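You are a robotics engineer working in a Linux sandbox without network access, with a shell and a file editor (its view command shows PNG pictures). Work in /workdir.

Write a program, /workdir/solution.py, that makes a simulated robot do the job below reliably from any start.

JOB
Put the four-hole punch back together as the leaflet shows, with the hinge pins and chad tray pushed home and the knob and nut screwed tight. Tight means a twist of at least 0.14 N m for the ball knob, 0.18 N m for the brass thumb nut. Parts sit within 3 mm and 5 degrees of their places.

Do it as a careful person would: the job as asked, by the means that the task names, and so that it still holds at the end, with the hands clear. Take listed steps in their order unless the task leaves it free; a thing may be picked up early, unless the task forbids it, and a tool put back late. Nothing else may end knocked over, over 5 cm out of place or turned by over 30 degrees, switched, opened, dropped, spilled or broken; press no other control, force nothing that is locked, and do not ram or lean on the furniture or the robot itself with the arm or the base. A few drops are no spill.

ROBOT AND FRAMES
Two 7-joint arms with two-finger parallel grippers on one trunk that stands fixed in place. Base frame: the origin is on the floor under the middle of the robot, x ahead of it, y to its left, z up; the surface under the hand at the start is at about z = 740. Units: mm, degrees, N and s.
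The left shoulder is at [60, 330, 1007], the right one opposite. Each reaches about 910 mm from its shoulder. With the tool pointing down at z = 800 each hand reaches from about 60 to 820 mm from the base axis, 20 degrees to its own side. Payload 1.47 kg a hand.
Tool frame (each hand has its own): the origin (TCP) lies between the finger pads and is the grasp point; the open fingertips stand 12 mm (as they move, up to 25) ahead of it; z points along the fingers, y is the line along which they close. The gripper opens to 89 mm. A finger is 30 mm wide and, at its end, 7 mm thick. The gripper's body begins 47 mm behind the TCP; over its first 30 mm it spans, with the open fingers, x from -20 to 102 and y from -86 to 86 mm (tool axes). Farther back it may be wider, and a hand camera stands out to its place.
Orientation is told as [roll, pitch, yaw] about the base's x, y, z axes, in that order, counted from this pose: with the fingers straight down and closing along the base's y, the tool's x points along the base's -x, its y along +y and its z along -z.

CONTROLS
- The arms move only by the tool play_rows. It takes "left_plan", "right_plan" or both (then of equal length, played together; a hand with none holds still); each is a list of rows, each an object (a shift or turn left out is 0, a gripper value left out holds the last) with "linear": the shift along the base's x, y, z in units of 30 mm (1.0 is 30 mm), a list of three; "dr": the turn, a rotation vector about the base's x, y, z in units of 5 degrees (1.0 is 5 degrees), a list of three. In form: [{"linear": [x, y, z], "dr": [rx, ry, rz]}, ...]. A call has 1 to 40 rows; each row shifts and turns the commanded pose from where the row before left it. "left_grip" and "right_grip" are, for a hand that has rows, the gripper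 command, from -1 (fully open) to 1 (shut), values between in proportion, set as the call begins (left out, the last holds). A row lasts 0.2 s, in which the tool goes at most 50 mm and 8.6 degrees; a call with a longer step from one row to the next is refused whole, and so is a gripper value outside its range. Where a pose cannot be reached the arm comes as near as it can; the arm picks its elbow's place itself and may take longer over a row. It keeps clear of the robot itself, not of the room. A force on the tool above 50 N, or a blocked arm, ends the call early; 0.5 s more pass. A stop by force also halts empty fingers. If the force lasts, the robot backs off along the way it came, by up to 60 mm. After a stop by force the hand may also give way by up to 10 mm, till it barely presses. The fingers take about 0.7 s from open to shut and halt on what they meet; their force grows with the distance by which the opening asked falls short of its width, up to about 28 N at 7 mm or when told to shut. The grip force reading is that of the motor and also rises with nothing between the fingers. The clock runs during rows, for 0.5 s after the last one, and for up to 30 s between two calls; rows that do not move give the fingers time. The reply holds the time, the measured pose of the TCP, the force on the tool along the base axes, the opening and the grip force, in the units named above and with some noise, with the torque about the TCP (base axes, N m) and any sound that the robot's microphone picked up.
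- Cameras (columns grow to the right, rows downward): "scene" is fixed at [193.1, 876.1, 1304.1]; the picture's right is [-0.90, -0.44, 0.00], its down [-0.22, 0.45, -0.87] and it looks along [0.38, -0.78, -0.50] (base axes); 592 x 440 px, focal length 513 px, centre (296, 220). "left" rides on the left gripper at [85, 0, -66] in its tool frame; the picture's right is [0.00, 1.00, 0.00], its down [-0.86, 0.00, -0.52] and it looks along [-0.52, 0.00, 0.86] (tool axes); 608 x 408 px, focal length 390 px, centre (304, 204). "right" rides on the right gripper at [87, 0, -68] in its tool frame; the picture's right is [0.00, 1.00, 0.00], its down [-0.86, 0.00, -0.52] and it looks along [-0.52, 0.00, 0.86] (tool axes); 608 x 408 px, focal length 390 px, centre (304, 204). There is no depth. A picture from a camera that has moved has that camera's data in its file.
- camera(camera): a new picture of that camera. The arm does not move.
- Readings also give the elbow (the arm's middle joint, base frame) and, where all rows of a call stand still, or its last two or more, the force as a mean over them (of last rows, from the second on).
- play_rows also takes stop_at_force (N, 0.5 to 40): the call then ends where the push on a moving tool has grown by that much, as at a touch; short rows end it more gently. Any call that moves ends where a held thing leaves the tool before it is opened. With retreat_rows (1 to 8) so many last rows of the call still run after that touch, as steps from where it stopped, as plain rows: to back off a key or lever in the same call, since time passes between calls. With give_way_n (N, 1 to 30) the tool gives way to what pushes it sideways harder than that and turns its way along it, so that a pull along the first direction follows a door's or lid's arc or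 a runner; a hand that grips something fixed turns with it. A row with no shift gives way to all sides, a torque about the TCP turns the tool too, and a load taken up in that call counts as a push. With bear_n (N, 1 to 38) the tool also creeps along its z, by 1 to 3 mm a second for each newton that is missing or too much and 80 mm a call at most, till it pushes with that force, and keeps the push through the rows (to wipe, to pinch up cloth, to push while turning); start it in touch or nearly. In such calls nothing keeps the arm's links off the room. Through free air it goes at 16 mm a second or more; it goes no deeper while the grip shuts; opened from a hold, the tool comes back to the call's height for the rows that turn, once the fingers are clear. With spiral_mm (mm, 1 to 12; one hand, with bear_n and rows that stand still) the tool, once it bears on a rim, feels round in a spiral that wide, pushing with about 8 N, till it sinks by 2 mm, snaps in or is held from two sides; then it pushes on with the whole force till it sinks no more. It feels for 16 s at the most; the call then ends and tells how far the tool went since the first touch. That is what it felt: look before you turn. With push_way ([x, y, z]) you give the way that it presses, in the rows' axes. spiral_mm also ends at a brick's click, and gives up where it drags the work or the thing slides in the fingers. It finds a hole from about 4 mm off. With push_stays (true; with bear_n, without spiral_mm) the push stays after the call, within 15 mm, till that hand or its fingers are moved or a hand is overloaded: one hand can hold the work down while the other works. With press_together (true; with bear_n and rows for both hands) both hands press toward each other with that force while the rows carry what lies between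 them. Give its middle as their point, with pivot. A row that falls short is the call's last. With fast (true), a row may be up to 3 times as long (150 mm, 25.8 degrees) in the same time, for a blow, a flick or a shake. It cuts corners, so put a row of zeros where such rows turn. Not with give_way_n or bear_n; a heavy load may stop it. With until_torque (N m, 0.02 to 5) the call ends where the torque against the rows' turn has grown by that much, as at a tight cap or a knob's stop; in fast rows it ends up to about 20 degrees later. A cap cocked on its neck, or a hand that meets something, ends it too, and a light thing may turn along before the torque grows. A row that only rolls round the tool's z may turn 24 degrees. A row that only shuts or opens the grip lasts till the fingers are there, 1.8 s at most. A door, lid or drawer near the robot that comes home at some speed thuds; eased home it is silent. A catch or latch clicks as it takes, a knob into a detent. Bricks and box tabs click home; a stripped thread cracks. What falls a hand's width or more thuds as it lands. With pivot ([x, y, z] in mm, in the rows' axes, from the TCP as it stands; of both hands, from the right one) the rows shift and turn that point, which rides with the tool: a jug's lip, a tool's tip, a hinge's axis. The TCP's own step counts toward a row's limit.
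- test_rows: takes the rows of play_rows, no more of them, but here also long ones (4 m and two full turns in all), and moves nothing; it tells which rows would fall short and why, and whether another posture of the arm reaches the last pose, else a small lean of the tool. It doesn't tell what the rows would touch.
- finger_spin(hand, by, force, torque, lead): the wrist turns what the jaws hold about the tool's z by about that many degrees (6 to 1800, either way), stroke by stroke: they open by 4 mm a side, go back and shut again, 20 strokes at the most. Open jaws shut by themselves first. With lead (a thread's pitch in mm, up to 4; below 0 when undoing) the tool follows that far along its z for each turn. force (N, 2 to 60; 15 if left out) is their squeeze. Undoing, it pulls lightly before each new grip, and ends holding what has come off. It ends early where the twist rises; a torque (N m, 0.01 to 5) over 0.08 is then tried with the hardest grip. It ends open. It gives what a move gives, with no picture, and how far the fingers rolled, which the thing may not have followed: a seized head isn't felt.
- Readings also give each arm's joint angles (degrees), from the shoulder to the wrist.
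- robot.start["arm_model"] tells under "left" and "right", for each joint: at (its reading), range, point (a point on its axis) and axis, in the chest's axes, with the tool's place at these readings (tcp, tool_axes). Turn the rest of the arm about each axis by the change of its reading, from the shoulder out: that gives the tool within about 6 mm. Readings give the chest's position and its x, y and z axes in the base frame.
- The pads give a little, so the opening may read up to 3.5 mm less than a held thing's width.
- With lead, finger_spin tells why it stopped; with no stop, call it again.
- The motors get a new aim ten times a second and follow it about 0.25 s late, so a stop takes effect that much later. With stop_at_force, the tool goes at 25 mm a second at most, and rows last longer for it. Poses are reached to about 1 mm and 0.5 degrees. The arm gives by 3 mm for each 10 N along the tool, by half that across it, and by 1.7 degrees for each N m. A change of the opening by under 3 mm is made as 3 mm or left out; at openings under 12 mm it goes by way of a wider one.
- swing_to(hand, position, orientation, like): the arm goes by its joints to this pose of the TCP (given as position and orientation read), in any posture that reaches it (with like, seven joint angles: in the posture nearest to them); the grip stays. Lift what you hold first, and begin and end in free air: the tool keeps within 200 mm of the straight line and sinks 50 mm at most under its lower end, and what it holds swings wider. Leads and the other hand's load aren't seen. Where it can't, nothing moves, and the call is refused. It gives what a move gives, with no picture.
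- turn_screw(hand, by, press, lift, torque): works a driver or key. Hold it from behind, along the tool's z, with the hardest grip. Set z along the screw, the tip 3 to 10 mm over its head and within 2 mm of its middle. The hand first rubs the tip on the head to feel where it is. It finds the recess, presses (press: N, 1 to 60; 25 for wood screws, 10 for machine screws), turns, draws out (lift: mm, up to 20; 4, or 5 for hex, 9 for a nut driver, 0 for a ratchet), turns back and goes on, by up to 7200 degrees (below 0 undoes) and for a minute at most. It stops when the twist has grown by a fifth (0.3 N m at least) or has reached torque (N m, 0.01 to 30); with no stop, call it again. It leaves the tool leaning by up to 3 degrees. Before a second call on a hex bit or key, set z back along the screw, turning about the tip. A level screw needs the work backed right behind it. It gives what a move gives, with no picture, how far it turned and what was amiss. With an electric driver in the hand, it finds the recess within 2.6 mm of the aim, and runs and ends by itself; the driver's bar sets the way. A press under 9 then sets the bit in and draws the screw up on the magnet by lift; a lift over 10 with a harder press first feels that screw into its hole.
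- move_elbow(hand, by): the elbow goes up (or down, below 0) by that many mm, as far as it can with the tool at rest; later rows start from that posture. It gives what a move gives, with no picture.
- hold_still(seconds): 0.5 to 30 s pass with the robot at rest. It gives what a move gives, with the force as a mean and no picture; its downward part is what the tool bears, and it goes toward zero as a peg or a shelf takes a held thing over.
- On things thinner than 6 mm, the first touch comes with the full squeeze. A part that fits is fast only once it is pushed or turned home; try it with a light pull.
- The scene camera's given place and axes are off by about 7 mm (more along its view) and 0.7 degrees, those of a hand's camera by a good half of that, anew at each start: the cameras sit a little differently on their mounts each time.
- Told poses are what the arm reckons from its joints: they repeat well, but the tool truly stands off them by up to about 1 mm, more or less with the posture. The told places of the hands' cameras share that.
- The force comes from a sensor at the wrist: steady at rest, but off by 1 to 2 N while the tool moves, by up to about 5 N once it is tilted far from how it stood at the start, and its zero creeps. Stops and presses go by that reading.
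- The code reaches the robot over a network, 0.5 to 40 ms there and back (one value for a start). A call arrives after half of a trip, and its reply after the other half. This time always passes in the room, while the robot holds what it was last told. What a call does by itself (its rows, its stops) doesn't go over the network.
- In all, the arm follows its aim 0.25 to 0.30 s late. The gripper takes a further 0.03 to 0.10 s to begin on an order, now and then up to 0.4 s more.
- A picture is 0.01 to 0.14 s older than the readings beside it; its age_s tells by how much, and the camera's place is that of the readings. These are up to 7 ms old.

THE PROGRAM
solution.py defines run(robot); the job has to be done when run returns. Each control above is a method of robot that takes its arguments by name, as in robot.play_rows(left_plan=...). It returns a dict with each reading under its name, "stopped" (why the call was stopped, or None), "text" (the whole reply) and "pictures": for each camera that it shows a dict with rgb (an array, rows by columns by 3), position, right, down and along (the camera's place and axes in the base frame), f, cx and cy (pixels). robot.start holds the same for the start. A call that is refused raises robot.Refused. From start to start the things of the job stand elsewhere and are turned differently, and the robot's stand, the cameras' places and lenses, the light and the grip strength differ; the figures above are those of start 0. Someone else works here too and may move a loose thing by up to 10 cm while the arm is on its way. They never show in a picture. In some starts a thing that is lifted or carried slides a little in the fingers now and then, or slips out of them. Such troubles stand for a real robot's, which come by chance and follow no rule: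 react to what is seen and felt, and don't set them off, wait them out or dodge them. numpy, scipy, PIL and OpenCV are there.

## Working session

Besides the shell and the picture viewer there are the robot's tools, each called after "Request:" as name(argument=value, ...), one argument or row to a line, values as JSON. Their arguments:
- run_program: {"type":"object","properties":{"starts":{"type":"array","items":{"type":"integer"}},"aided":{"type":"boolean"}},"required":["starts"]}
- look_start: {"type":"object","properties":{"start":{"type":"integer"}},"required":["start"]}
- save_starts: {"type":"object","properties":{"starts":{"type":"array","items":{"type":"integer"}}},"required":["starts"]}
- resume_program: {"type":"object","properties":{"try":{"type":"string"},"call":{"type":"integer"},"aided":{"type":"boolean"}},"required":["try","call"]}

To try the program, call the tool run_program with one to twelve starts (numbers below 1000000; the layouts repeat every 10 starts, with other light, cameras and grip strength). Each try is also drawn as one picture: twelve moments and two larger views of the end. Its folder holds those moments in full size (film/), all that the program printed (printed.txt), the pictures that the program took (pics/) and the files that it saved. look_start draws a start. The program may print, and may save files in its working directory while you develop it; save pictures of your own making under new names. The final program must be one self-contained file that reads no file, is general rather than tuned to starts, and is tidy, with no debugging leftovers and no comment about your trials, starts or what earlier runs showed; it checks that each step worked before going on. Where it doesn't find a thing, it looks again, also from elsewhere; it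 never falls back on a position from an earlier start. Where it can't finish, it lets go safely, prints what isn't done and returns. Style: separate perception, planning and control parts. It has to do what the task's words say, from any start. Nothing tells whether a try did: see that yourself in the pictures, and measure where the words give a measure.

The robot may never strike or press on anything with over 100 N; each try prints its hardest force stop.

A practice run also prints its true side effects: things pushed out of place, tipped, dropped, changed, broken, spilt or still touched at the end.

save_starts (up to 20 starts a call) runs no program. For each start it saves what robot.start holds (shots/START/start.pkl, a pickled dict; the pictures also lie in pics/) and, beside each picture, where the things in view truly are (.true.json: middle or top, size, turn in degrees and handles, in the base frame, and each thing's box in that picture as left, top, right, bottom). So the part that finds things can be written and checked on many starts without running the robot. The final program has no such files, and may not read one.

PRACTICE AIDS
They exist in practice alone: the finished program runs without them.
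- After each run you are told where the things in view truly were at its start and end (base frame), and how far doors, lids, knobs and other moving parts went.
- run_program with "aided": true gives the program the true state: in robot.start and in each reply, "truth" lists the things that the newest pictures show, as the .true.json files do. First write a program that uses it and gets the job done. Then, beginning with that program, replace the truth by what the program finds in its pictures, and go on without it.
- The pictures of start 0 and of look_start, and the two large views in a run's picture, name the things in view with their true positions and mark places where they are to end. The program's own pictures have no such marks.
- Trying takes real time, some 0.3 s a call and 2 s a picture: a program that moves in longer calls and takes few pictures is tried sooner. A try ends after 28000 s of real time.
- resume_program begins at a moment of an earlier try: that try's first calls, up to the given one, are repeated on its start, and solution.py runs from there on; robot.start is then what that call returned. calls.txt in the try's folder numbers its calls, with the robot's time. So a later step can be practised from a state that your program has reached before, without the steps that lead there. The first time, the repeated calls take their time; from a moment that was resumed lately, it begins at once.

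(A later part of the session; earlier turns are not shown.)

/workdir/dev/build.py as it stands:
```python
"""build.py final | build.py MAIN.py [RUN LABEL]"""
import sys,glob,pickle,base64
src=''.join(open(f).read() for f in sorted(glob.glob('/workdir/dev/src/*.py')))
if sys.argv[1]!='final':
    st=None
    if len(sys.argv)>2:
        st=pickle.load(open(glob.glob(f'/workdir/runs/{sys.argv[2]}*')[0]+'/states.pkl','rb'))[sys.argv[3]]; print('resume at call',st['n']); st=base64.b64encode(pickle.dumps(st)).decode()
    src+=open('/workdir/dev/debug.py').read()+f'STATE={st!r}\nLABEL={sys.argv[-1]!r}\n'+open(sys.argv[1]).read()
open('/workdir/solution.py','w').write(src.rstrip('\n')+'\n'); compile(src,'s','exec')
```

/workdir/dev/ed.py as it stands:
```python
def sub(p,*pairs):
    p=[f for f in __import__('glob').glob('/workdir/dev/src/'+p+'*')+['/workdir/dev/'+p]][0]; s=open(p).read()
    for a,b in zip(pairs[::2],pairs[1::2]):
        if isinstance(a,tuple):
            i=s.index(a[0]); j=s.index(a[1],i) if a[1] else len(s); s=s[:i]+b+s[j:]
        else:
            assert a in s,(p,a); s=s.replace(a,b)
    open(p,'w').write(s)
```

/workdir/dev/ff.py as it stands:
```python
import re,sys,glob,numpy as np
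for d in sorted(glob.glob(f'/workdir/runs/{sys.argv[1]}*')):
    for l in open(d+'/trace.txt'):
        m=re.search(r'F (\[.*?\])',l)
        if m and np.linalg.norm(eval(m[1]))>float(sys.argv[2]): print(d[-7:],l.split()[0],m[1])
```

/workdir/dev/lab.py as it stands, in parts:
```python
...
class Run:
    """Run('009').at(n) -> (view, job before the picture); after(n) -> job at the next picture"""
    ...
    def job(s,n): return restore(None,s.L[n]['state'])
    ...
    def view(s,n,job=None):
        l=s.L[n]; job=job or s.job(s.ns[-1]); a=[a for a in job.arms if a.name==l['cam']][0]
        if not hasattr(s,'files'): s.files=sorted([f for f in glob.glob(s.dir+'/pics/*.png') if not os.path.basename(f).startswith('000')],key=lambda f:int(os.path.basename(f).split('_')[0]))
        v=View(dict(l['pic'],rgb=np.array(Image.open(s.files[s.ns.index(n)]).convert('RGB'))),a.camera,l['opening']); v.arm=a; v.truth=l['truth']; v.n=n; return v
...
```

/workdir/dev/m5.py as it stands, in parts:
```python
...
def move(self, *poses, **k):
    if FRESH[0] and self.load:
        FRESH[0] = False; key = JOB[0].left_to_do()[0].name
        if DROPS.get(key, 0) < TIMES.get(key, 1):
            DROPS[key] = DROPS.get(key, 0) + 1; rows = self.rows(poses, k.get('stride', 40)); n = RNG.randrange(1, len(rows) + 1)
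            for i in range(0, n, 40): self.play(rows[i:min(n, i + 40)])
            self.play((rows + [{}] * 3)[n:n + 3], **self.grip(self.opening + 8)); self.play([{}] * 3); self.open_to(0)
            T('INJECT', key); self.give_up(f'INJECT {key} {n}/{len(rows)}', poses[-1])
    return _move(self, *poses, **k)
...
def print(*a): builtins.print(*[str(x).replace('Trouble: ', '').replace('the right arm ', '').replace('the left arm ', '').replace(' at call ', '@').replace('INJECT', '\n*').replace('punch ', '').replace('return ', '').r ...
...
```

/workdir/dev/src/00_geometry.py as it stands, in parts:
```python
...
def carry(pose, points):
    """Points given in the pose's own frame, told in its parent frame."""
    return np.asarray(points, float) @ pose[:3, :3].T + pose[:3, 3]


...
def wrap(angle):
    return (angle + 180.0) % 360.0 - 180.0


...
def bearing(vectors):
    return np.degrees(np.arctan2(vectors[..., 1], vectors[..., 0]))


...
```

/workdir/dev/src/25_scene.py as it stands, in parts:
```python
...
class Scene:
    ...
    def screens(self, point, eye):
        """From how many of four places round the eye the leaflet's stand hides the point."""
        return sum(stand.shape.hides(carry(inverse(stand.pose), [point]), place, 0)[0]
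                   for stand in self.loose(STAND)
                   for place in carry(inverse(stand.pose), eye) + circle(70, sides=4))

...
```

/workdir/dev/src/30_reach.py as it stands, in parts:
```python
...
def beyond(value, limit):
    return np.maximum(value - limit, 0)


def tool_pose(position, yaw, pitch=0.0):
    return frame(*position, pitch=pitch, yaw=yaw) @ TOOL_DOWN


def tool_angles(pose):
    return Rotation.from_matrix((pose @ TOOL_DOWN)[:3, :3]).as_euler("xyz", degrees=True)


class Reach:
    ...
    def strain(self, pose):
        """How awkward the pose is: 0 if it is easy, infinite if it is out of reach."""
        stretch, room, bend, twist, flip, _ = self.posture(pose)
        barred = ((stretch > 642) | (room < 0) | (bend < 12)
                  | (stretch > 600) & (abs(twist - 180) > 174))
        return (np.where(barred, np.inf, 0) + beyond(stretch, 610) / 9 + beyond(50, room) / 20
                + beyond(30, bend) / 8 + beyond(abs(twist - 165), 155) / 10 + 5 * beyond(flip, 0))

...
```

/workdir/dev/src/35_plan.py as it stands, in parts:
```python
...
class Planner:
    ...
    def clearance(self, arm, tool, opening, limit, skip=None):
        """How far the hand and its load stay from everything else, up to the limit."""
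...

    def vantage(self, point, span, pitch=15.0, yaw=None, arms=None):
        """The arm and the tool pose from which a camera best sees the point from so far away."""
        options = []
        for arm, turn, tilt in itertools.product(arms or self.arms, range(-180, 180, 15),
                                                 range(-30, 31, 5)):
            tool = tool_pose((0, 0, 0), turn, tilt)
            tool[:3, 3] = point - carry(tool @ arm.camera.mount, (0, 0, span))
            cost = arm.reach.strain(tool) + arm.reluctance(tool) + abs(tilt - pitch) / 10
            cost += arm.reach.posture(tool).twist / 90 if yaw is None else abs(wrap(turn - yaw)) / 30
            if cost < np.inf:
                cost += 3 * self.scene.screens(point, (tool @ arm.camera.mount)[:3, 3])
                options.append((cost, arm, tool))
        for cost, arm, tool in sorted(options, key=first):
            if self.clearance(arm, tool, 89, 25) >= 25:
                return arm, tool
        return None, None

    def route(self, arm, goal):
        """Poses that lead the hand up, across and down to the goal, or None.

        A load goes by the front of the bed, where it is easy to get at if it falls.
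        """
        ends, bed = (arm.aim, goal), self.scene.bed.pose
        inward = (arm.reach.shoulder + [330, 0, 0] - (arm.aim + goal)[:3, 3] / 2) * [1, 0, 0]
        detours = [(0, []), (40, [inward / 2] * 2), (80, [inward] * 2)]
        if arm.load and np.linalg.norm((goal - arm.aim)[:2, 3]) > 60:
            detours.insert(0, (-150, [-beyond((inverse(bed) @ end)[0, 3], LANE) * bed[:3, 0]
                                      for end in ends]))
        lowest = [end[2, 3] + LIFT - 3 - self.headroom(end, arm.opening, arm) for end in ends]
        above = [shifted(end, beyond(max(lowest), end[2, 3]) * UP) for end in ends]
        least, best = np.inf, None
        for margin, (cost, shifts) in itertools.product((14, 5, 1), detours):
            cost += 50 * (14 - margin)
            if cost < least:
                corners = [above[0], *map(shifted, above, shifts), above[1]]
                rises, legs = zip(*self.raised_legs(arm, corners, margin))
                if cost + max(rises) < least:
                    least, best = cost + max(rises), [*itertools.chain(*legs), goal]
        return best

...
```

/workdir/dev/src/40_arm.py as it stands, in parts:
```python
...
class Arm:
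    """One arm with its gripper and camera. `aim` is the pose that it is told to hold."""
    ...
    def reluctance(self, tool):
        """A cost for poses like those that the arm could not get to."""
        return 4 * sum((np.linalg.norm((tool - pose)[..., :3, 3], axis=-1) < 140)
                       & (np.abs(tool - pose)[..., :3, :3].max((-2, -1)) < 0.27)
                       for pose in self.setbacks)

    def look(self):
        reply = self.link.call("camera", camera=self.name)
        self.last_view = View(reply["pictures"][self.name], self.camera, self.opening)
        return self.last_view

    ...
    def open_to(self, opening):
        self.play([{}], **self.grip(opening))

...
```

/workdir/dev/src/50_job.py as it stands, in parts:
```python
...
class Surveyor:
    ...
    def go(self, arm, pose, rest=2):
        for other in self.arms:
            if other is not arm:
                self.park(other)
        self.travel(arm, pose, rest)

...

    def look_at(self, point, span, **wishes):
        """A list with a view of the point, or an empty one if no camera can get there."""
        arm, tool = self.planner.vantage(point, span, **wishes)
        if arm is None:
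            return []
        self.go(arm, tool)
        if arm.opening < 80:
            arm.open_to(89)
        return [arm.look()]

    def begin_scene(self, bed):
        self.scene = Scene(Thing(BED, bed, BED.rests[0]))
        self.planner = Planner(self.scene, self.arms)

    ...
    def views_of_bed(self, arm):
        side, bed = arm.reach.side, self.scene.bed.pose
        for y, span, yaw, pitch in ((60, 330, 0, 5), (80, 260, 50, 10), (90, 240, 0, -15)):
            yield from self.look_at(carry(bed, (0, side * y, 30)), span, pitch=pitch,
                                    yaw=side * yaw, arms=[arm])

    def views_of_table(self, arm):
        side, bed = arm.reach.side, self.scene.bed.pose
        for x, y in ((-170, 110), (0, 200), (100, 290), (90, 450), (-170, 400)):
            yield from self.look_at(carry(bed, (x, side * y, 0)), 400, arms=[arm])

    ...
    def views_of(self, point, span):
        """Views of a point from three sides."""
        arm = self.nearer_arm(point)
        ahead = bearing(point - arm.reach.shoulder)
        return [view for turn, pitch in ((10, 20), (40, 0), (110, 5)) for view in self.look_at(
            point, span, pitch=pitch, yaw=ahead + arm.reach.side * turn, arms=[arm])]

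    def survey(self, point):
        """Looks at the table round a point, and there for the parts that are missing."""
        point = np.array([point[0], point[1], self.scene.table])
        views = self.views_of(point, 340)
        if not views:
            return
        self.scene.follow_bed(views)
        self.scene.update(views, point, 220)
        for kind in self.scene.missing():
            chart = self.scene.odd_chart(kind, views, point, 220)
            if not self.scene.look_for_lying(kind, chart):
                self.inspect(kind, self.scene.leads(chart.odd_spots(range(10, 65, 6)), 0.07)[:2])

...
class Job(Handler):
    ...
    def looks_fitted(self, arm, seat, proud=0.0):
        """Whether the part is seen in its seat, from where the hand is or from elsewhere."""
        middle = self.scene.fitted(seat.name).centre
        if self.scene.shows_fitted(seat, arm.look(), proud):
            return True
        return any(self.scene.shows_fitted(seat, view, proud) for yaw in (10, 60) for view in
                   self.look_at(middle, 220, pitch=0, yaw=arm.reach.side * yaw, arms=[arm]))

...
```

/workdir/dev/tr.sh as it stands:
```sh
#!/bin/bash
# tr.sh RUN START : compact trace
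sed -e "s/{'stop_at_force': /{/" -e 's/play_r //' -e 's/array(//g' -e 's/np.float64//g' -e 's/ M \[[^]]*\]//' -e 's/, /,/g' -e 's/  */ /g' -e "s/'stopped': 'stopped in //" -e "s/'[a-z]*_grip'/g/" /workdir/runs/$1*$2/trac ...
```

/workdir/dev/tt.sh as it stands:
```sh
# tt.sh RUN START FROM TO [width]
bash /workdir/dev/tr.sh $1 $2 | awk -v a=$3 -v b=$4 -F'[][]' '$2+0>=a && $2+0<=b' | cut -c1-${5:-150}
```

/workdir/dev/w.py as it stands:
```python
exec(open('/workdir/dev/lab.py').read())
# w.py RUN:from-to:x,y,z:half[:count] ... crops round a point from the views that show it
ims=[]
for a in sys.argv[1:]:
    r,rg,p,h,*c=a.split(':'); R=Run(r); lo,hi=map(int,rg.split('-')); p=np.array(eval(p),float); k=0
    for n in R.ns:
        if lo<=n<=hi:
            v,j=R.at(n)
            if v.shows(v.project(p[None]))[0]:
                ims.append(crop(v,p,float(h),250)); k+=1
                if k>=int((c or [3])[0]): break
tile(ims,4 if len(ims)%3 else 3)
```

```bash
cd /workdir/dev; cat > /tmp/e.py <<'E'
from ed import sub
sub('35',('    def vantage(','        for cost, arm, tool in sorted(options, key=first):\n            if self.clearance(arm, tool, 89'),'''    def vantage(self, arm, point, span, yaw, pitch, unlike):
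        """The tool pose, or None, from which the camera best sees the point from so far away.

        It is turned about as wished, and away from the places of the views in `unlike`.
        """
        options = []
        for turn, tilt in itertools.product(range(-180, 180, 15), range(-30, 31, 5)):
            tool = tool_pose((0, 0, 0), turn, tilt)
            tool[:3, 3] = point - carry(tool @ arm.camera.mount, (0, 0, span))
            cost, eye = arm.reach.strain(tool), (tool @ arm.camera.mount)[:3, 3]
            if cost < np.inf:
                cost += arm.reluctance(tool) + abs(tilt - pitch) / 10 + abs(wrap(turn - yaw)) / 30
                cost += sum(beyond(80, np.linalg.norm(eye - view.eye)) / 8 for view in unlike)
                options.append((cost + 3 * self.scene.screens(point, eye), tool))
''',('        for cost, arm, tool in sorted(options, key=first):\n            if self.clearance(arm, tool, 89','    def route('),'''        return next((tool for _, tool in sorted(options, key=first)
                     if self.clearance(arm, tool, 89, 25) >= 25), None)

''')
sub('50',('    def look_at(','    def begin_scene'),'''    def look_at(self, arm, point, span, yaw, pitch, unlike=()):
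        """A list with a view of the point, or an empty one if the camera cannot get there."""
        tool = self.planner.vantage(arm, point, span, yaw, pitch, unlike)
        if tool is None:
            return []
        self.go(arm, tool)
        if arm.opening < 80:
            arm.open_to(89)
        return [arm.look()]

''',
'''            yield from self.look_at(carry(bed, (0, side * y, 30)), span, pitch=pitch,
                                    yaw=side * yaw, arms=[arm])''','''            yield from self.look_at(arm, carry(bed, (0, side * y, 30)), span, side * yaw, pitch)''',
'''            yield from self.look_at(carry(bed, (x, side * y, 0)), 400, arms=[arm])''','''            point = carry(bed, (x, side * y, 0))
            yield from self.look_at(arm, point, 400, bearing(point - arm.reach.shoulder), 15)''',
('        ahead = bearing(point - arm.reach.shoulder)\n','    def survey'),'''        ahead, views = bearing(point - arm.reach.shoulder), []
        for turn, pitch in ((10, 20), (40, 0), (110, 5)):
            views += self.look_at(arm, point, span, ahead + arm.reach.side * turn, pitch, views)
        return views

''',
'self.look_at(middle, 220, pitch=0, yaw=arm.reach.side * yaw, arms=[arm]))','self.look_at(arm, middle, 220, arm.reach.side * yaw, 0))')
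E
PYTHONPATH=. python /tmp/e.py; cat src/30_reach.py; cat > /tmp/q.py <<'E'
exec(open("lab.py").read())
Arm.pose=property(lambda a:a.aim); Arm.opening=29; Arm.last_joint=-100
for r in sys.argv[1:]:
    R=Run(r); n0=[n for n in R.ns if R.L[n]['state']['outline'] is not None][0]; j=R.job(R.ns[6]); P=j.planner
    V=[R.view(n,j) for n in R.ns if n<n0]
    for arm,i0 in zip(j.arms,(5,13)):
        side, bed = arm.reach.side, j.scene.bed.pose
        for i,(x, y) in enumerate(((-170, 110), (0, 200), (100, 290), (90, 450), (-170, 400))):
            point = carry(bed, (x, side * y, 0)); t=P.vantage(arm,point,400,bearing(point - arm.reach.shoulder), 15,())
            print(tool_angles(V[i0+i].tool)[1:].round(),t is not None and tool_angles(t)[1:].round(),end=' | ')
        print()
E
python /tmp/q.py 031_start92 031_start90 031_start91
```

```text
# ======================================================================================
# Planning: reach
# ======================================================================================

TOOL_DOWN = np.diag([-1.0, 1.0, -1.0, 1.0])

# stretch: from shoulder to wrist; room: how much nearer the wrist may come to the body;
# bend: of the wrist; twist: of the last joint, 0 and 360 at its ends;
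# flip: above 0 where the wrist is bent upward; elbow: its height.
Posture = namedtuple("Posture", "stretch room bend twist flip elbow")


def beyond(value, limit):
    return np.maximum(value - limit, 0)


def tool_pose(position, yaw, pitch=0.0):
    return frame(*position, pitch=pitch, yaw=yaw) @ TOOL_DOWN


def tool_angles(pose):
    return Rotation.from_matrix((pose @ TOOL_DOWN)[:3, :3]).as_euler("xyz", degrees=True)


class Reach:
    """What an arm can do with its elbow up."""

    UPPER_ARM, FOREARM, WRIST_BACK, WRIST_OFFSET = 297.7, 351.2, 247.0, 76.0
    FOREARM_KINK = np.radians(12.6)

    def __init__(self, shoulder):
        self.shoulder = shoulder
        self.side = np.sign(shoulder[1])

    def posture(self, pose):
        """The posture for a tool pose, or for each in an array of them."""
        axis = pose[..., :3, 2]
        hub = pose[..., :3, 3] - self.WRIST_BACK * axis - self.shoulder
        forearm = ahead = unit(hub * [1, 1, 0])
        for _ in range(3):
            outward = unit(forearm - dot(forearm, axis)[..., None] * axis)
            wrist = hub - self.WRIST_OFFSET * outward
            stretch = np.linalg.norm(wrist, axis=-1)
            cosine = ((stretch ** 2 + self.FOREARM ** 2 - self.UPPER_ARM ** 2)
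                      / (2 * stretch * self.FOREARM))
            rise = np.arcsin(wrist[..., 2] / stretch) - np.arccos(np.clip(cosine, -1, 1))
            slope = rise[..., None] - self.FOREARM_KINK
            forearm = unit(wrist * [1, 1, 0]) * np.cos(slope) + UP * np.sin(slope)
        twist = self.side * (bearing(np.einsum("...i,...ij", outward, pose[..., :3, :3])) - 180)
        x, y, z = (wrist + self.shoulder).T
        to_trunk = np.hypot(x, beyond(abs(y), 160))
        to_other_shoulder = np.linalg.norm(hub + self.shoulder * [0, 2, 0], axis=-1)
        return Posture(stretch, np.min([to_trunk, stretch, to_other_shoulder - 80], axis=0) - 175,
                       angle_between(forearm, axis), (twist + 18) % 360 - 18,
                       -dot(outward, ahead), z - self.FOREARM * np.sin(rise))

    def passable(self, pose):
        posture = self.posture(pose)
        return posture.stretch < 645 and posture.room > -10

    def strain(self, pose):
        """How awkward the pose is: 0 if it is easy, infinite if it is out of reach."""
        stretch, room, bend, twist, flip, _ = self.posture(pose)
        barred = ((stretch > 642) | (room < 0) | (bend < 12)
                  | (stretch > 600) & (abs(twist - 180) > 174))
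        return (np.where(barred, np.inf, 0) + beyond(stretch, 610) / 9 + beyond(50, room) / 20
                + beyond(30, bend) / 8 + beyond(abs(twist - 165), 155) / 10 + 5 * beyond(flip, 0))

    def wound_angles(self, pose, twist):
        """The tool's angles, with whole turns added to the yaw to suit the twist."""
        angles = tool_angles(pose)
        expected = bearing(pose[:3, 3] - self.shoulder) + self.side * twist
        angles[2] = expected + wrap(angles[2] - expected)
        return angles

    def path(self, start, last_joint, poses, stride):
        """Poses in short steps from the start through the given ones; short legs go slowly."""
        position, angles = start[:3, 3], self.wound_angles(start, last_joint + 170)
        for pose in poses:
            shift = pose[:3, 3] - position
            turn = self.wound_angles(pose, self.posture(pose).twist) - angles
            if abs(wrap(turn[2])) < 12 and np.linalg.norm(shift[:2]) < 40:
                turn[2] = wrap(turn[2])
            length = np.linalg.norm(shift)
            count = int(max(length / stride, min(length / 15, 8), np.linalg.norm(turn) / 8) + 0.9999)
            for share in np.arange(1, count + 1) / count:
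                yield frame(*position + share * shift, *angles + share * turn) @ TOOL_DOWN
            position, angles = position + shift, angles + turn


[15. 30.] [15. 45.] | [15. 15.] [15. 15.] | [10. -0.] [10.  0.] | [ 15. -15.] [ 15. -15.] | [15. -0.] [15.  0.] | 
[15. -0.] [15.  0.] | [15. 15.] [15. 15.] | [15. 45.] [10. 30.] | [15. 45.] [15. 45.] | [15. 60.] [15. 60.] | 
[15. 15.] [15. 15.] | [15.  0.] [15.  0.] | [ 10. -15.] [ 10. -15.] | [ 10. -30.] [ 10. -30.] | [ 15. -30.] [ 15. -15.] | 
[ 15. -15.] [ 15. -15.] | [15. -0.] [15.  0.] | [10. 15.] [10. 15.] | [10. 30.] [10. 30.] | [15. 30.] [15. 30.] | 
[15. 15.] [15. 15.] | [ 15. -15.] [15.  0.] | [ 15. -45.] [ 10. -15.] | [ 15. -30.] [ 15. -30.] | [ 15. -45.] [ 15. -30.] | 
[ 15. -30.] [ 15. -30.] | [15. -0.] [ 15. -15.] | [15. 45.] [10.  0.] | [15. 15.] [15. 15.] | [15. 15.] [15. 15.] | 
```

```bash
cd /workdir/dev; sed -i "s/if DROPS.get(key, 0) < TIMES.get(key, 1):/if DROPS.get(key, 0) < TIMES.get(key, SMALL if key[-1] in '1234' else 1):/" m5.py; echo "SMALL = 0" >> m5.py; python build.py m5.py
```

```text
(no output)
```

Request:
run_program(
  starts=[102,105,108,109],
  aided=true,
)

```text
start 102: the program ran to its end; ended at 2536 s after 1565 calls; force stops 0; side effects: big punch drawer is still touched; picture: runs/032_start102/film.png
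truly, at the start (base frame, mm): punch bed middle [529.0, 160.0, 784.0], turned -83.0 degrees; punch head middle [586.0, -203.0, 745.0], turned 126.0 degrees; return spring middle [622.0, 671.0, 743.0], turned 100.0 degrees; punch pin middle [428.0, 573.0, 756.0], turned 115.0 degrees; punch head middle [654.0, -164.0, 745.0], turned -7.0 degrees; return spring middle [598.0, 624.0, 743.0], turned -116.0 degrees; punch pin middle [444.0, 659.0, 756.0], turned -29.0 degrees; punch head middle [575.0, -84.0, 745.0], turned -163.0 degrees; return spring middle [439.0, 536.0, 743.0], turned 177.0 degrees; punch pin middle [655.0, 426.0, 756.0], turned -9.0 degrees; punch head middle [512.0, -245.0, 745.0], turned 124.0 degrees; return spring middle [459.0, 479.0, 743.0], turned 64.0 degrees; punch pin middle [308.0, 624.0, 756.0], turned -174.0 degrees; punch lever plate middle [316.0, 404.0, 743.0], turned -74.0 degrees; hinge pin middle [334.0, 130.0, 740.0], turned 8.0 degrees; hinge pin middle [426.0, 109.0, 740.0], turned -28.0 degrees
truly, at the end (base frame, mm): punch bed middle [541.0, 163.0, 784.0], turned -87.0 degrees; punch head middle [554.0, 123.0, 771.0], turned -86.0 degrees; return spring middle [542.0, 42.0, 789.0], turned 64.0 degrees; punch pin middle [532.0, 202.0, 786.0], turned 73.0 degrees; punch head middle [558.0, 43.0, 771.0], turned -86.0 degrees; punch pin middle [542.0, 42.0, 786.0], turned -99.0 degrees; punch head middle [544.0, 283.0, 771.0], turned -86.0 degrees; return spring middle [532.0, 202.0, 789.0], turned 106.0 degrees; punch head middle [549.0, 203.0, 771.0], turned -86.0 degrees; return spring middle [528.0, 281.0, 789.0], turned 39.0 degrees; punch pin middle [527.0, 282.0, 786.0], turned 128.0 degrees; punch lever plate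 middle [518.0, 161.0, 821.0], turned -87.0 degrees; hinge pin middle [568.0, 314.0, 825.0], turned -177.0 degrees; paper stop middle [500.0, 321.0, 765.0], turned 93.0 degrees; chad tray middle [394.0, 142.0, 781.0], turned -83.0 degrees; ball knob middle [465.0, 161.0, 751.0], turned 46.0 degrees
stopped in row 22 (left hand): held thing  @289 
* lever plate 14/22. @419 
* lever plate 3/16. @465 
* right hinge pin 9/32. @548 
* left hinge pin 17/37. @602 DRAG@653 
* ball knob 24/24. @683 
* ball knob 18/18. @710 stopped in row 22 (right hand): held thing @748 no hand can bring ball knob there. @759 no hand can bring ball knob there. @775 fell short of its aim. @861 LOST ball knob no loose ball knob is to be seen 
* paper stop 11/37. @1140 
* paper stop 11/29. @1169 
* thumb nut 27/30. @1260 fingers missed thumb nut. @1281 fingers missed thumb nut. @1298 fingers missed thumb nut. @1315 fingers missed thumb nut. @1332 fingers missed thumb nut. @1349 fingers missed thumb nut. @1366 fingers missed thumb nut. LOST thumb nut same step failed again and again 
* chad tray 32/36. @1397 
* chad tray 1/3. @1424 fell short of its aim. @1465 fell short of its aim. @1466 fell short of its aim. @1513 fell short of its aim. @1514 fell short of its aim. @1561 fell short of its aim. LOST chad tray same step failed again and again ^^^^^^^^^^^^^^^^^^^^^^^^
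  File "solution.py", line 2174, in approach
    self.go(arm, pose, rest)
    ~~~~~~~^^^^^^^^^^^^^^^^^
  File "solution.py", line 1981, in go
    self.travel(arm, pose, rest)
    ~~~~~~~~~~~^^^^^^^^^^^^^^^^^
  File "solution.py", line 1989, in travel
    arm.move(*poses, stride=25 if arm.load else 40, rest=rest)
           ~~~~~~~~^^^^^^^^^^^^^^^^^^^^^^^^^^^^^^^^^^^^^^^^^^^^^^^^^^
  File "solution.py", line 2570, in move
    FRESH[0] = False; key = JOB[0].left_to_do()[0].name
                            ~~~~~~~~~~~~~~~~~~~^^^
IndexError: list index out of range

start 105: the program ran to its end; ended at 1885 s after 1105 calls; force stops 0; side effects: none; picture: runs/032_start105/film.png
truly, at the start (base frame, mm): punch bed middle [520.0, 134.0, 790.0], turned -91.0 degrees; punch head middle [599.0, -111.0, 750.0], turned 97.0 degrees; return spring middle [641.0, 484.0, 748.0], turned -10.0 degrees; punch pin middle [449.0, 578.0, 761.0], turned -62.0 degrees; punch head middle [487.0, -105.0, 750.0], turned 9.0 degrees; return spring middle [662.0, 399.0, 748.0], turned 122.0 degrees; punch pin middle [441.0, 452.0, 761.0], turned -54.0 degrees; punch head middle [593.0, -281.0, 750.0], turned 13.0 degrees; return spring middle [483.0, 596.0, 748.0], turned -59.0 degrees; punch pin middle [504.0, 638.0, 761.0], turned -5.0 degrees; punch head middle [607.0, -186.0, 750.0], turned -36.0 degrees; return spring middle [228.0, 267.0, 748.0], turned -37.0 degrees; punch pin middle [599.0, 504.0, 761.0], turned -160.0 degrees; punch lever plate middle [345.0, 407.0, 749.0], turned -85.0 degrees; hinge pin middle [329.0, 79.0, 745.0], turned -20.0 degrees; hinge pin middle [273.0, 118.0, 745.0], turned 11.0 degrees
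truly, at the end (base frame, mm): punch bed middle [520.0, 134.0, 790.0], turned -91.0 degrees; punch head middle [531.0, 174.0, 776.0], turned -90.0 degrees; return spring middle [512.0, 94.0, 795.0], turned -69.0 degrees; punch pin middle [514.0, 174.0, 791.0], turned -101.0 degrees; punch head middle [532.0, 254.0, 776.0], turned -91.0 degrees; return spring middle [511.0, 15.0, 795.0], turned -148.0 degrees; punch pin middle [515.0, 254.0, 791.0], turned -70.0 degrees; punch head middle [528.0, 14.0, 776.0], turned -91.0 degrees; return spring middle [514.0, 174.0, 795.0], turned -107.0 degrees; punch pin middle [513.0, 94.0, 791.0], turned -64.0 degrees; punch head middle [530.0, 94.0, 776.0], turned -90.0 degrees; return spring middle [515.0, 254.0, 795.0], turned -24.0 degrees; punch pin middle [512.0, 15.0, 791.0], turned 145.0 degrees; punch lever plate middle [497.0, 135.0, 827.0], turned -91.0 degrees; hinge pin middle [558.0, 285.0, 830.0], turned 174.0 degrees; hinge pin middle [554.0, -17.0, 830.0], turned 12.0 degrees

* lever plate 17/22. @393 
* lever plate 20/22. @422 
* right hinge pin 11/31. @496 
* left hinge pin 10/20. @556 no hand can bring ball knob there. @597 
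* ball knob 24/26. @681 
* ball knob 22/26. @706 
* paper stop 28/28. @846 
* thumb nut 15/57. @877 
* thumb nut 18/59. @906 
* chad tray 7/15. @1026 
* chad tray 9/10. @1050

start 108: the program ran to its end; ended at 2188 s after 1284 calls; force stops 0; side effects: none; picture: runs/032_start108/film.png
truly, at the start (base frame, mm): punch bed middle [603.0, 36.0, 790.0], turned -87.0 degrees; punch head middle [606.0, -294.0, 751.0], turned 57.0 degrees; return spring middle [382.0, 449.0, 749.0], turned -177.0 degrees; punch pin middle [608.0, 521.0, 762.0], turned -24.0 degrees; punch head middle [729.0, -274.0, 751.0], turned 116.0 degrees; return spring middle [563.0, 289.0, 749.0], turned 114.0 degrees; punch pin middle [685.0, 272.0, 743.0], turned -170.0 degrees; punch head middle [486.0, -261.0, 751.0], turned 63.0 degrees; return spring middle [693.0, 358.0, 749.0], turned 102.0 degrees; punch pin middle [609.0, 446.0, 762.0], turned -51.0 degrees; punch head middle [515.0, -373.0, 751.0], turned -71.0 degrees; return spring middle [548.0, 356.0, 749.0], turned -126.0 degrees; punch pin middle [535.0, 520.0, 762.0], turned -20.0 degrees; punch lever plate middle [397.0, 261.0, 749.0], turned -109.0 degrees; hinge pin middle [401.0, 23.0, 746.0], turned 32.0 degrees; hinge pin middle [469.0, -164.0, 746.0], turned 40.0 degrees
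truly, at the end (base frame, mm): punch bed middle [603.0, 36.0, 790.0], turned -87.0 degrees; punch head middle [611.0, 76.0, 777.0], turned -87.0 degrees; return spring middle [590.0, 156.0, 795.0], turned 155.0 degrees; punch head middle [619.0, -83.0, 777.0], turned -86.0 degrees; punch head middle [608.0, 157.0, 777.0], turned -87.0 degrees; punch pin middle [595.0, 75.0, 792.0], turned -93.0 degrees; punch head middle [615.0, -3.0, 777.0], turned -87.0 degrees; return spring middle [595.0, 75.0, 795.0], turned -155.0 degrees; punch pin middle [591.0, 156.0, 792.0], turned -63.0 degrees; punch lever plate middle [580.0, 36.0, 827.0], turned -87.0 degrees; paper stop middle [564.0, 195.0, 771.0], turned 93.0 degrees; chad tray middle [566.0, 35.0, 754.0], turned -87.0 degrees; ball knob middle [530.0, 33.0, 840.0], turned -167.0 degrees; brass thumb nut middle [565.0, 195.0, 785.0], turned -92.0 degrees; grey printer plug middle [443.0, 629.0, 743.0], turned -178.0 degrees; grey printer plug middle [487.0, 631.0, 743.0], turned -178.0 degrees

* lever plate 12/20. @391 
* lever plate 1/15. @460 
* right hinge pin 9/15. @561 
* left hinge pin 50/52. @627 
* ball knob 10/14. @688 
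* ball knob 1/21. @722 
* paper stop 14/22. @833 
* paper stop 9/25. @863 paper stop does not go in. @919 fingers met something. @976 
* thumb nut 3/44. @1001 
* thumb nut 2/17. @1066 
* chad tray 7/14. @1204 
* chad tray 6/10. @1231

start 109: the program ran to its end; ended at 2039 s after 1322 calls; force stops 0; side effects: none; picture: runs/032_start109/film.png
truly, at the start (base frame, mm): punch bed middle [590.0, -96.0, 788.0], turned -95.0 degrees; punch head middle [543.0, -326.0, 749.0], turned 4.0 degrees; return spring middle [493.0, 354.0, 747.0], turned -103.0 degrees; punch pin middle [722.0, 220.0, 760.0], turned -146.0 degrees; punch head middle [529.0, -440.0, 749.0], turned 130.0 degrees; return spring middle [515.0, -17.0, 747.0], turned -82.0 degrees; punch pin middle [794.0, 268.0, 760.0], turned -101.0 degrees; punch head middle [498.0, -516.0, 749.0], turned 31.0 degrees; return spring middle [717.0, 396.0, 747.0], turned -82.0 degrees; punch pin middle [714.0, 154.0, 760.0], turned -140.0 degrees; punch head middle [661.0, -438.0, 749.0], turned 162.0 degrees; return spring middle [534.0, 118.0, 747.0], turned 68.0 degrees; punch pin middle [725.0, 362.0, 760.0], turned -174.0 degrees; punch lever plate middle [440.0, 176.0, 747.0], turned -95.0 degrees; hinge pin middle [364.0, -1.0, 744.0], turned -34.0 degrees; hinge pin middle [469.0, -18.0, 744.0], turned 14.0 degrees
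truly, at the end (base frame, mm): punch bed middle [590.0, -96.0, 788.0], turned -95.0 degrees; punch head middle [611.0, 23.0, 775.0], turned -94.0 degrees; return spring middle [594.0, 23.0, 794.0], turned -120.0 degrees; punch pin middle [595.0, 24.0, 790.0], turned -35.0 degrees; punch head middle [604.0, -57.0, 775.0], turned -95.0 degrees; punch head middle [597.0, -136.0, 775.0], turned -96.0 degrees; return spring middle [573.0, -215.0, 794.0], turned 141.0 degrees; punch pin middle [573.0, -215.0, 790.0], turned -71.0 degrees; punch head middle [590.0, -216.0, 775.0], turned -95.0 degrees; return spring middle [587.0, -56.0, 794.0], turned 63.0 degrees; punch lever plate middle [568.0, -93.0, 826.0], turned -95.0 degrees; hinge pin middle [613.0, -250.0, 829.0], turned -172.0 degrees; hinge pin middle [639.0, 51.0, 829.0], turned 4.0 degrees; paper stop middle [574.0, 67.0, 769.0], turned -95.0 degrees; chad tray middle [554.0, -92.0, 752.0], turned -95.0 degrees; ball knob middle [518.0, -89.0, 838.0], turned 131.0 degrees
fingers missed spring. @259 stopped in row 19 (left hand): held thing  @309 stopped in row 11 (left hand): held thing  @360 stopped in row 4 (right hand): held thing  @437 
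* lever plate 13/21. @503 
* lever plate 8/16. @531 stopped in row 2 (right hand): held thing  @565 
* right hinge pin 2/27. @595 
* left hinge pin 21/31. @646 
* ball knob 3/13. @726 
* ball knob 12/21. @755 
* paper stop 3/20. @863 
* paper stop 9/19. @894 
* thumb nut 1/37. @951 
* thumb nut 7/37. @979 stopped in row 1 (right hand): held thing  @1004 stopped in row 1 (right hand): held thing  @1044 
* chad tray 31/41. @1168 
* chad tray 5/5. @1196 chad tray does not go in. @1258
```

```bash
cd /workdir/dev; python ff.py 032_start102 15 | cut -c1-200 | head -20; grep -E "update|refit" ../runs/032_start102/trace.txt | awk -F'[][]' '$2>400' | grep -oE "^\[[0-9]+\] (update [0-9]*s bed[^ ]*|refit.*)" | sed 's/update [0-9]*s//; s/  */ /g' | tr '\n' ';' | cut -c1-2000; echo; sh tt.sh 032 102 1255 1300 150 | grep -vE "^\[(126[1-9]|128[3-9])\] [0-9]"; python w.py 032_start102:748-790:465,161,751:90:3 032_start102:1260-1300:500,321,775:50:3
```

```text
tart102 [1513] [-20.7, -2.8, -1.1]
tart102 [1561] [-19.4, -4.5, 1.0]
[429] bed(528,159)0/0.60;[438] bed(528,159)0/0.64;[447] bed(528,159)0/0.63;[475] bed(528,159)0/0.69;[484] bed(528,159)0/0.66;[502] bed(528,159)0/0.64;[523] refit [ 0.22 -1.53 -1.09 0. 0. -0.04] 0.71;[559] bed(529,158)0/0.60;[578] refit [-0.08 0.99 -0.18 0. 0. 0. ] 0.64;[612] bed(528,159)0/0.61;[647] refit [0.54 0.16 0.96 0. 0. 0.22] 0.53;[669] bed(529,159)0/0.59;[693] bed(529,159)0/0.60;[720] bed(529,159)0/0.63;[759] bed(529,159)0/0.54;[775] bed(529,159)0/0.56;[791] bed(529,159)0/0.56;[818] bed(529,159)0/0.54;[827] bed(529,159)0/0.57;[836] bed(529,159)0/0.58;[854] bed(529,159)0/0.61;[877] bed(529,159)0/0.58;[886] bed(529,159)0/0.56;[895] bed(529,159)0/0.57;[904] bed(529,159)0/0.56;[922] bed(529,159)0/0.62;[941] bed(529,159)0/0.57;[960] bed(529,159)0/0.00;[987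] bed(529,159)0/0.00;[1005] bed(529,159)0/0.53;[1014] bed(529,159)0/0.49;[1026] bed(529,159)0/0.61;[1055] bed(529,159)0/0.58;[1088] bed(529,159)0/0.53;[1117] bed(529,159)0/0.26;[1126] bed(529,159)0/0.00;[1151] bed(529,159)0/0.59;[1179] bed(529,159)0/0.56;[1235] refit [-0.69 0.43 0.16 0. 0. -0.13] 0.63;[1275] bed(528,159)0/0.63;[1292] bed(528,159)0/0.61;[1309] bed(528,159)0/0.61;[1326] bed(528,159)0/0.62;[1343] bed(528,159)0/0.61;[1360] bed(528,159)0/0.61;[1377] bed(528,159)0/0.62;[1407] bed(528,159)0/0.61;[1436] bed(528,159)0/0.63;[1463] refit [ 0.3 -0.14 -0.69 0. 0. 0.06] 0.72;[1484] bed(529,159)0/0.37;[1511] refit [ 1.62 0.46 -0.1 0. 0. 0.16] 0.27;[1535] bed(530,160)0/0.42;[1559] refit [-0. -0. 0. 0. 0. 0.] 0.0;

[1255] 2093.2 l 3 [291.5,-113.3,784.7] [0.0,0.1,-45.0] F [1.2,1.4,-1.5] w 24.4 27.9 j [6,41,118,-131] el 1211.9 
[1257] 2099.6 l 27 [466.9,314.6,862.3] [0.1,0.3,-7.9] F [1.0,1.3,-1.4] w 24.4 28.1 j [-89,37,136,-152] el 1243.0 
[1258] 2100.7 l 3 {g: 0.27} [480.6,315.9,832.4] [0.1,0.3,-8.0] F [1.2,1.3,-0.8] w 32.3 0.1 j [-81,37,134,-151] el 1237.0 
[1259] 2101.9 l 3 [480.6,316.2,832.7] [0.1,0.3,-7.9] F [1.3,1.4,-0.8] w 32.3 0.2 j [-81,37,134,-151] el 1237.9 
[1260] 2102.8 l 1 {g: 1.0} [480.6,316.1,832.7] [0.1,0.3,-7.9] F [1.1,1.6,-0.8] w 0.0 22.4 j [-81,37,134,-151] el 1237.9 
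[1260] INJECT thumb nut
[1260] TROUBLE
[1260] ===== recover 1260
[1261] shortfall thumb nut [-1. 0.26]
[1261] NOT FITTED thumb nut
[1266] shortfall thumb nut [0. 0.33]
[1271] 2112.4 l 8 [417.0,252.2,955.4] [0.3,0.1,45.0] F [1.5,1.4,-1.1] w 88.9 0.0 j [-117,28,137,-104] el 1282.9 
[1274] 2115.2 l 10 [499.0,249.3,962.6] [0.0,5.1,105.1] F [1.3,1.4,-1.0] w 88.9 0.1 j [-120,9,124,-63] el 1302.0 
[1275] update 2s bed(528,159)0/0.63 stan(706,187)0/0.71 tray(388,-187)0/0.72 rack(516,483)0/0.80 knob(445,157)1/0.42 nut(388,340)2/0.40
[1275] ===== finish thumb nut
[1276] 2118.3 l 1 {g: 0.29} [498.9,249.3,962.6] [0.0,5.1,105.1] F [1.2,1.4,-0.9] w 31.7 0.1 j [-120,9,124,-63] el 1302.0 
[1278] 2121.2 l 10 [478.8,315.8,830.7] [0.3,-0.2,142.7] F [1.4,1.6,-0.8] w 31.7 0.0 j [-126,-5,138,-41] el 1296.0 
[1279] 2123.1 l 7 {5} [479.3,315.2,801.0] [0.3,-0.2,142.7] F [1.3,1.2,-1.1] w 31.7 0.1 j [-128,-12,138,-47] el 1287.0 
[1280] 2124.2 l 1 {g: 1.0} [479.4,315.7,800.9] [0.2,-0.2,142.7] F [1.6,3.1,-1.2] w 5.3 27.6 j [-128,-12,138,-47] el 1287.0 
[1281] 2125.2 l 1 {g: 0.29} [479.3,315.7,800.9] [0.2,-0.2,142.7] F [1.3,1.5,-1.1] w 31.9 0.1 j [-128,-12,138,-47] el 1287.0 
[1281] TROUBLE
[1281] ===== recover 1281
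[1282] 2126.5 l 4 [478.7,315.4,830.3] [0.0,0.0,142.2] F [1.3,1.3,-1.1] w 31.9 0.1 j [-124,-6,138,-41] el 1295.8 
[1291] 2138.0 l 10 [500.1,248.9,962.2] [0.0,4.8,104.8] F [1.1,1.5,-1.0] w 88.9 0.0 j [-121,8,124,-64] el 1301.9 
[1292] update 1s bed(528,159)0/0.61 stan(706,187)0/0.71 tray(388,-187)0/0.72 rack(515,483)0/0.80 knob(444,157)1/0.43 nut(388,340)2/0.40
[1292] ===== finish thumb nut
[1293] 2140.6 l 1 {g: 0.29} [500.0,249.0,962.2] [0.0,4.8,104.8] F [1.2,1.4,-1.0] w 31.9 0.1 j [-121,8,124,-64] el 1301.9 
[1295] 2143.3 l 10 [480.1,315.6,830.8] [0.2,0.0,142.5] F [1.1,1.4,-1.0] w 31.7 0.0 j [-127,-5,138,-41] el 1296.2 
[1296] 2145.2 l 7 {5} [479.9,315.1,800.9] [0.2,0.0,142.5] F [1.2,1.5,-1.1] w 31.7 0.0 j [-132,-11,139,-46] el 1288.0 
[1297] 2146.4 l 1 {g: 1.0} [479.8,315.1,800.9] [0.2,0.0,142.4] F [1.0,1.6,-1.0] w 5.3 27.2 j [-132,-11,139,-46] el 1288.0 
[1298] 2147.3 l 1 {g: 0.29} [479.8,315.1,800.9] [0.2,0.0,142.4] F [1.1,1.5,-1.0] w 31.9 0.1 j [-132,-11,139,-46] el 1288.0 
[1298] TROUBLE
[1298] ===== recover 1298
[1299] 2148.7 l 4 [479.3,315.5,830.9] [0.2,0.0,142.4] F [1.0,1.3,-1.2] w 31.9 0.1 j [-129,-5,138,-40] el 1296.0 
```

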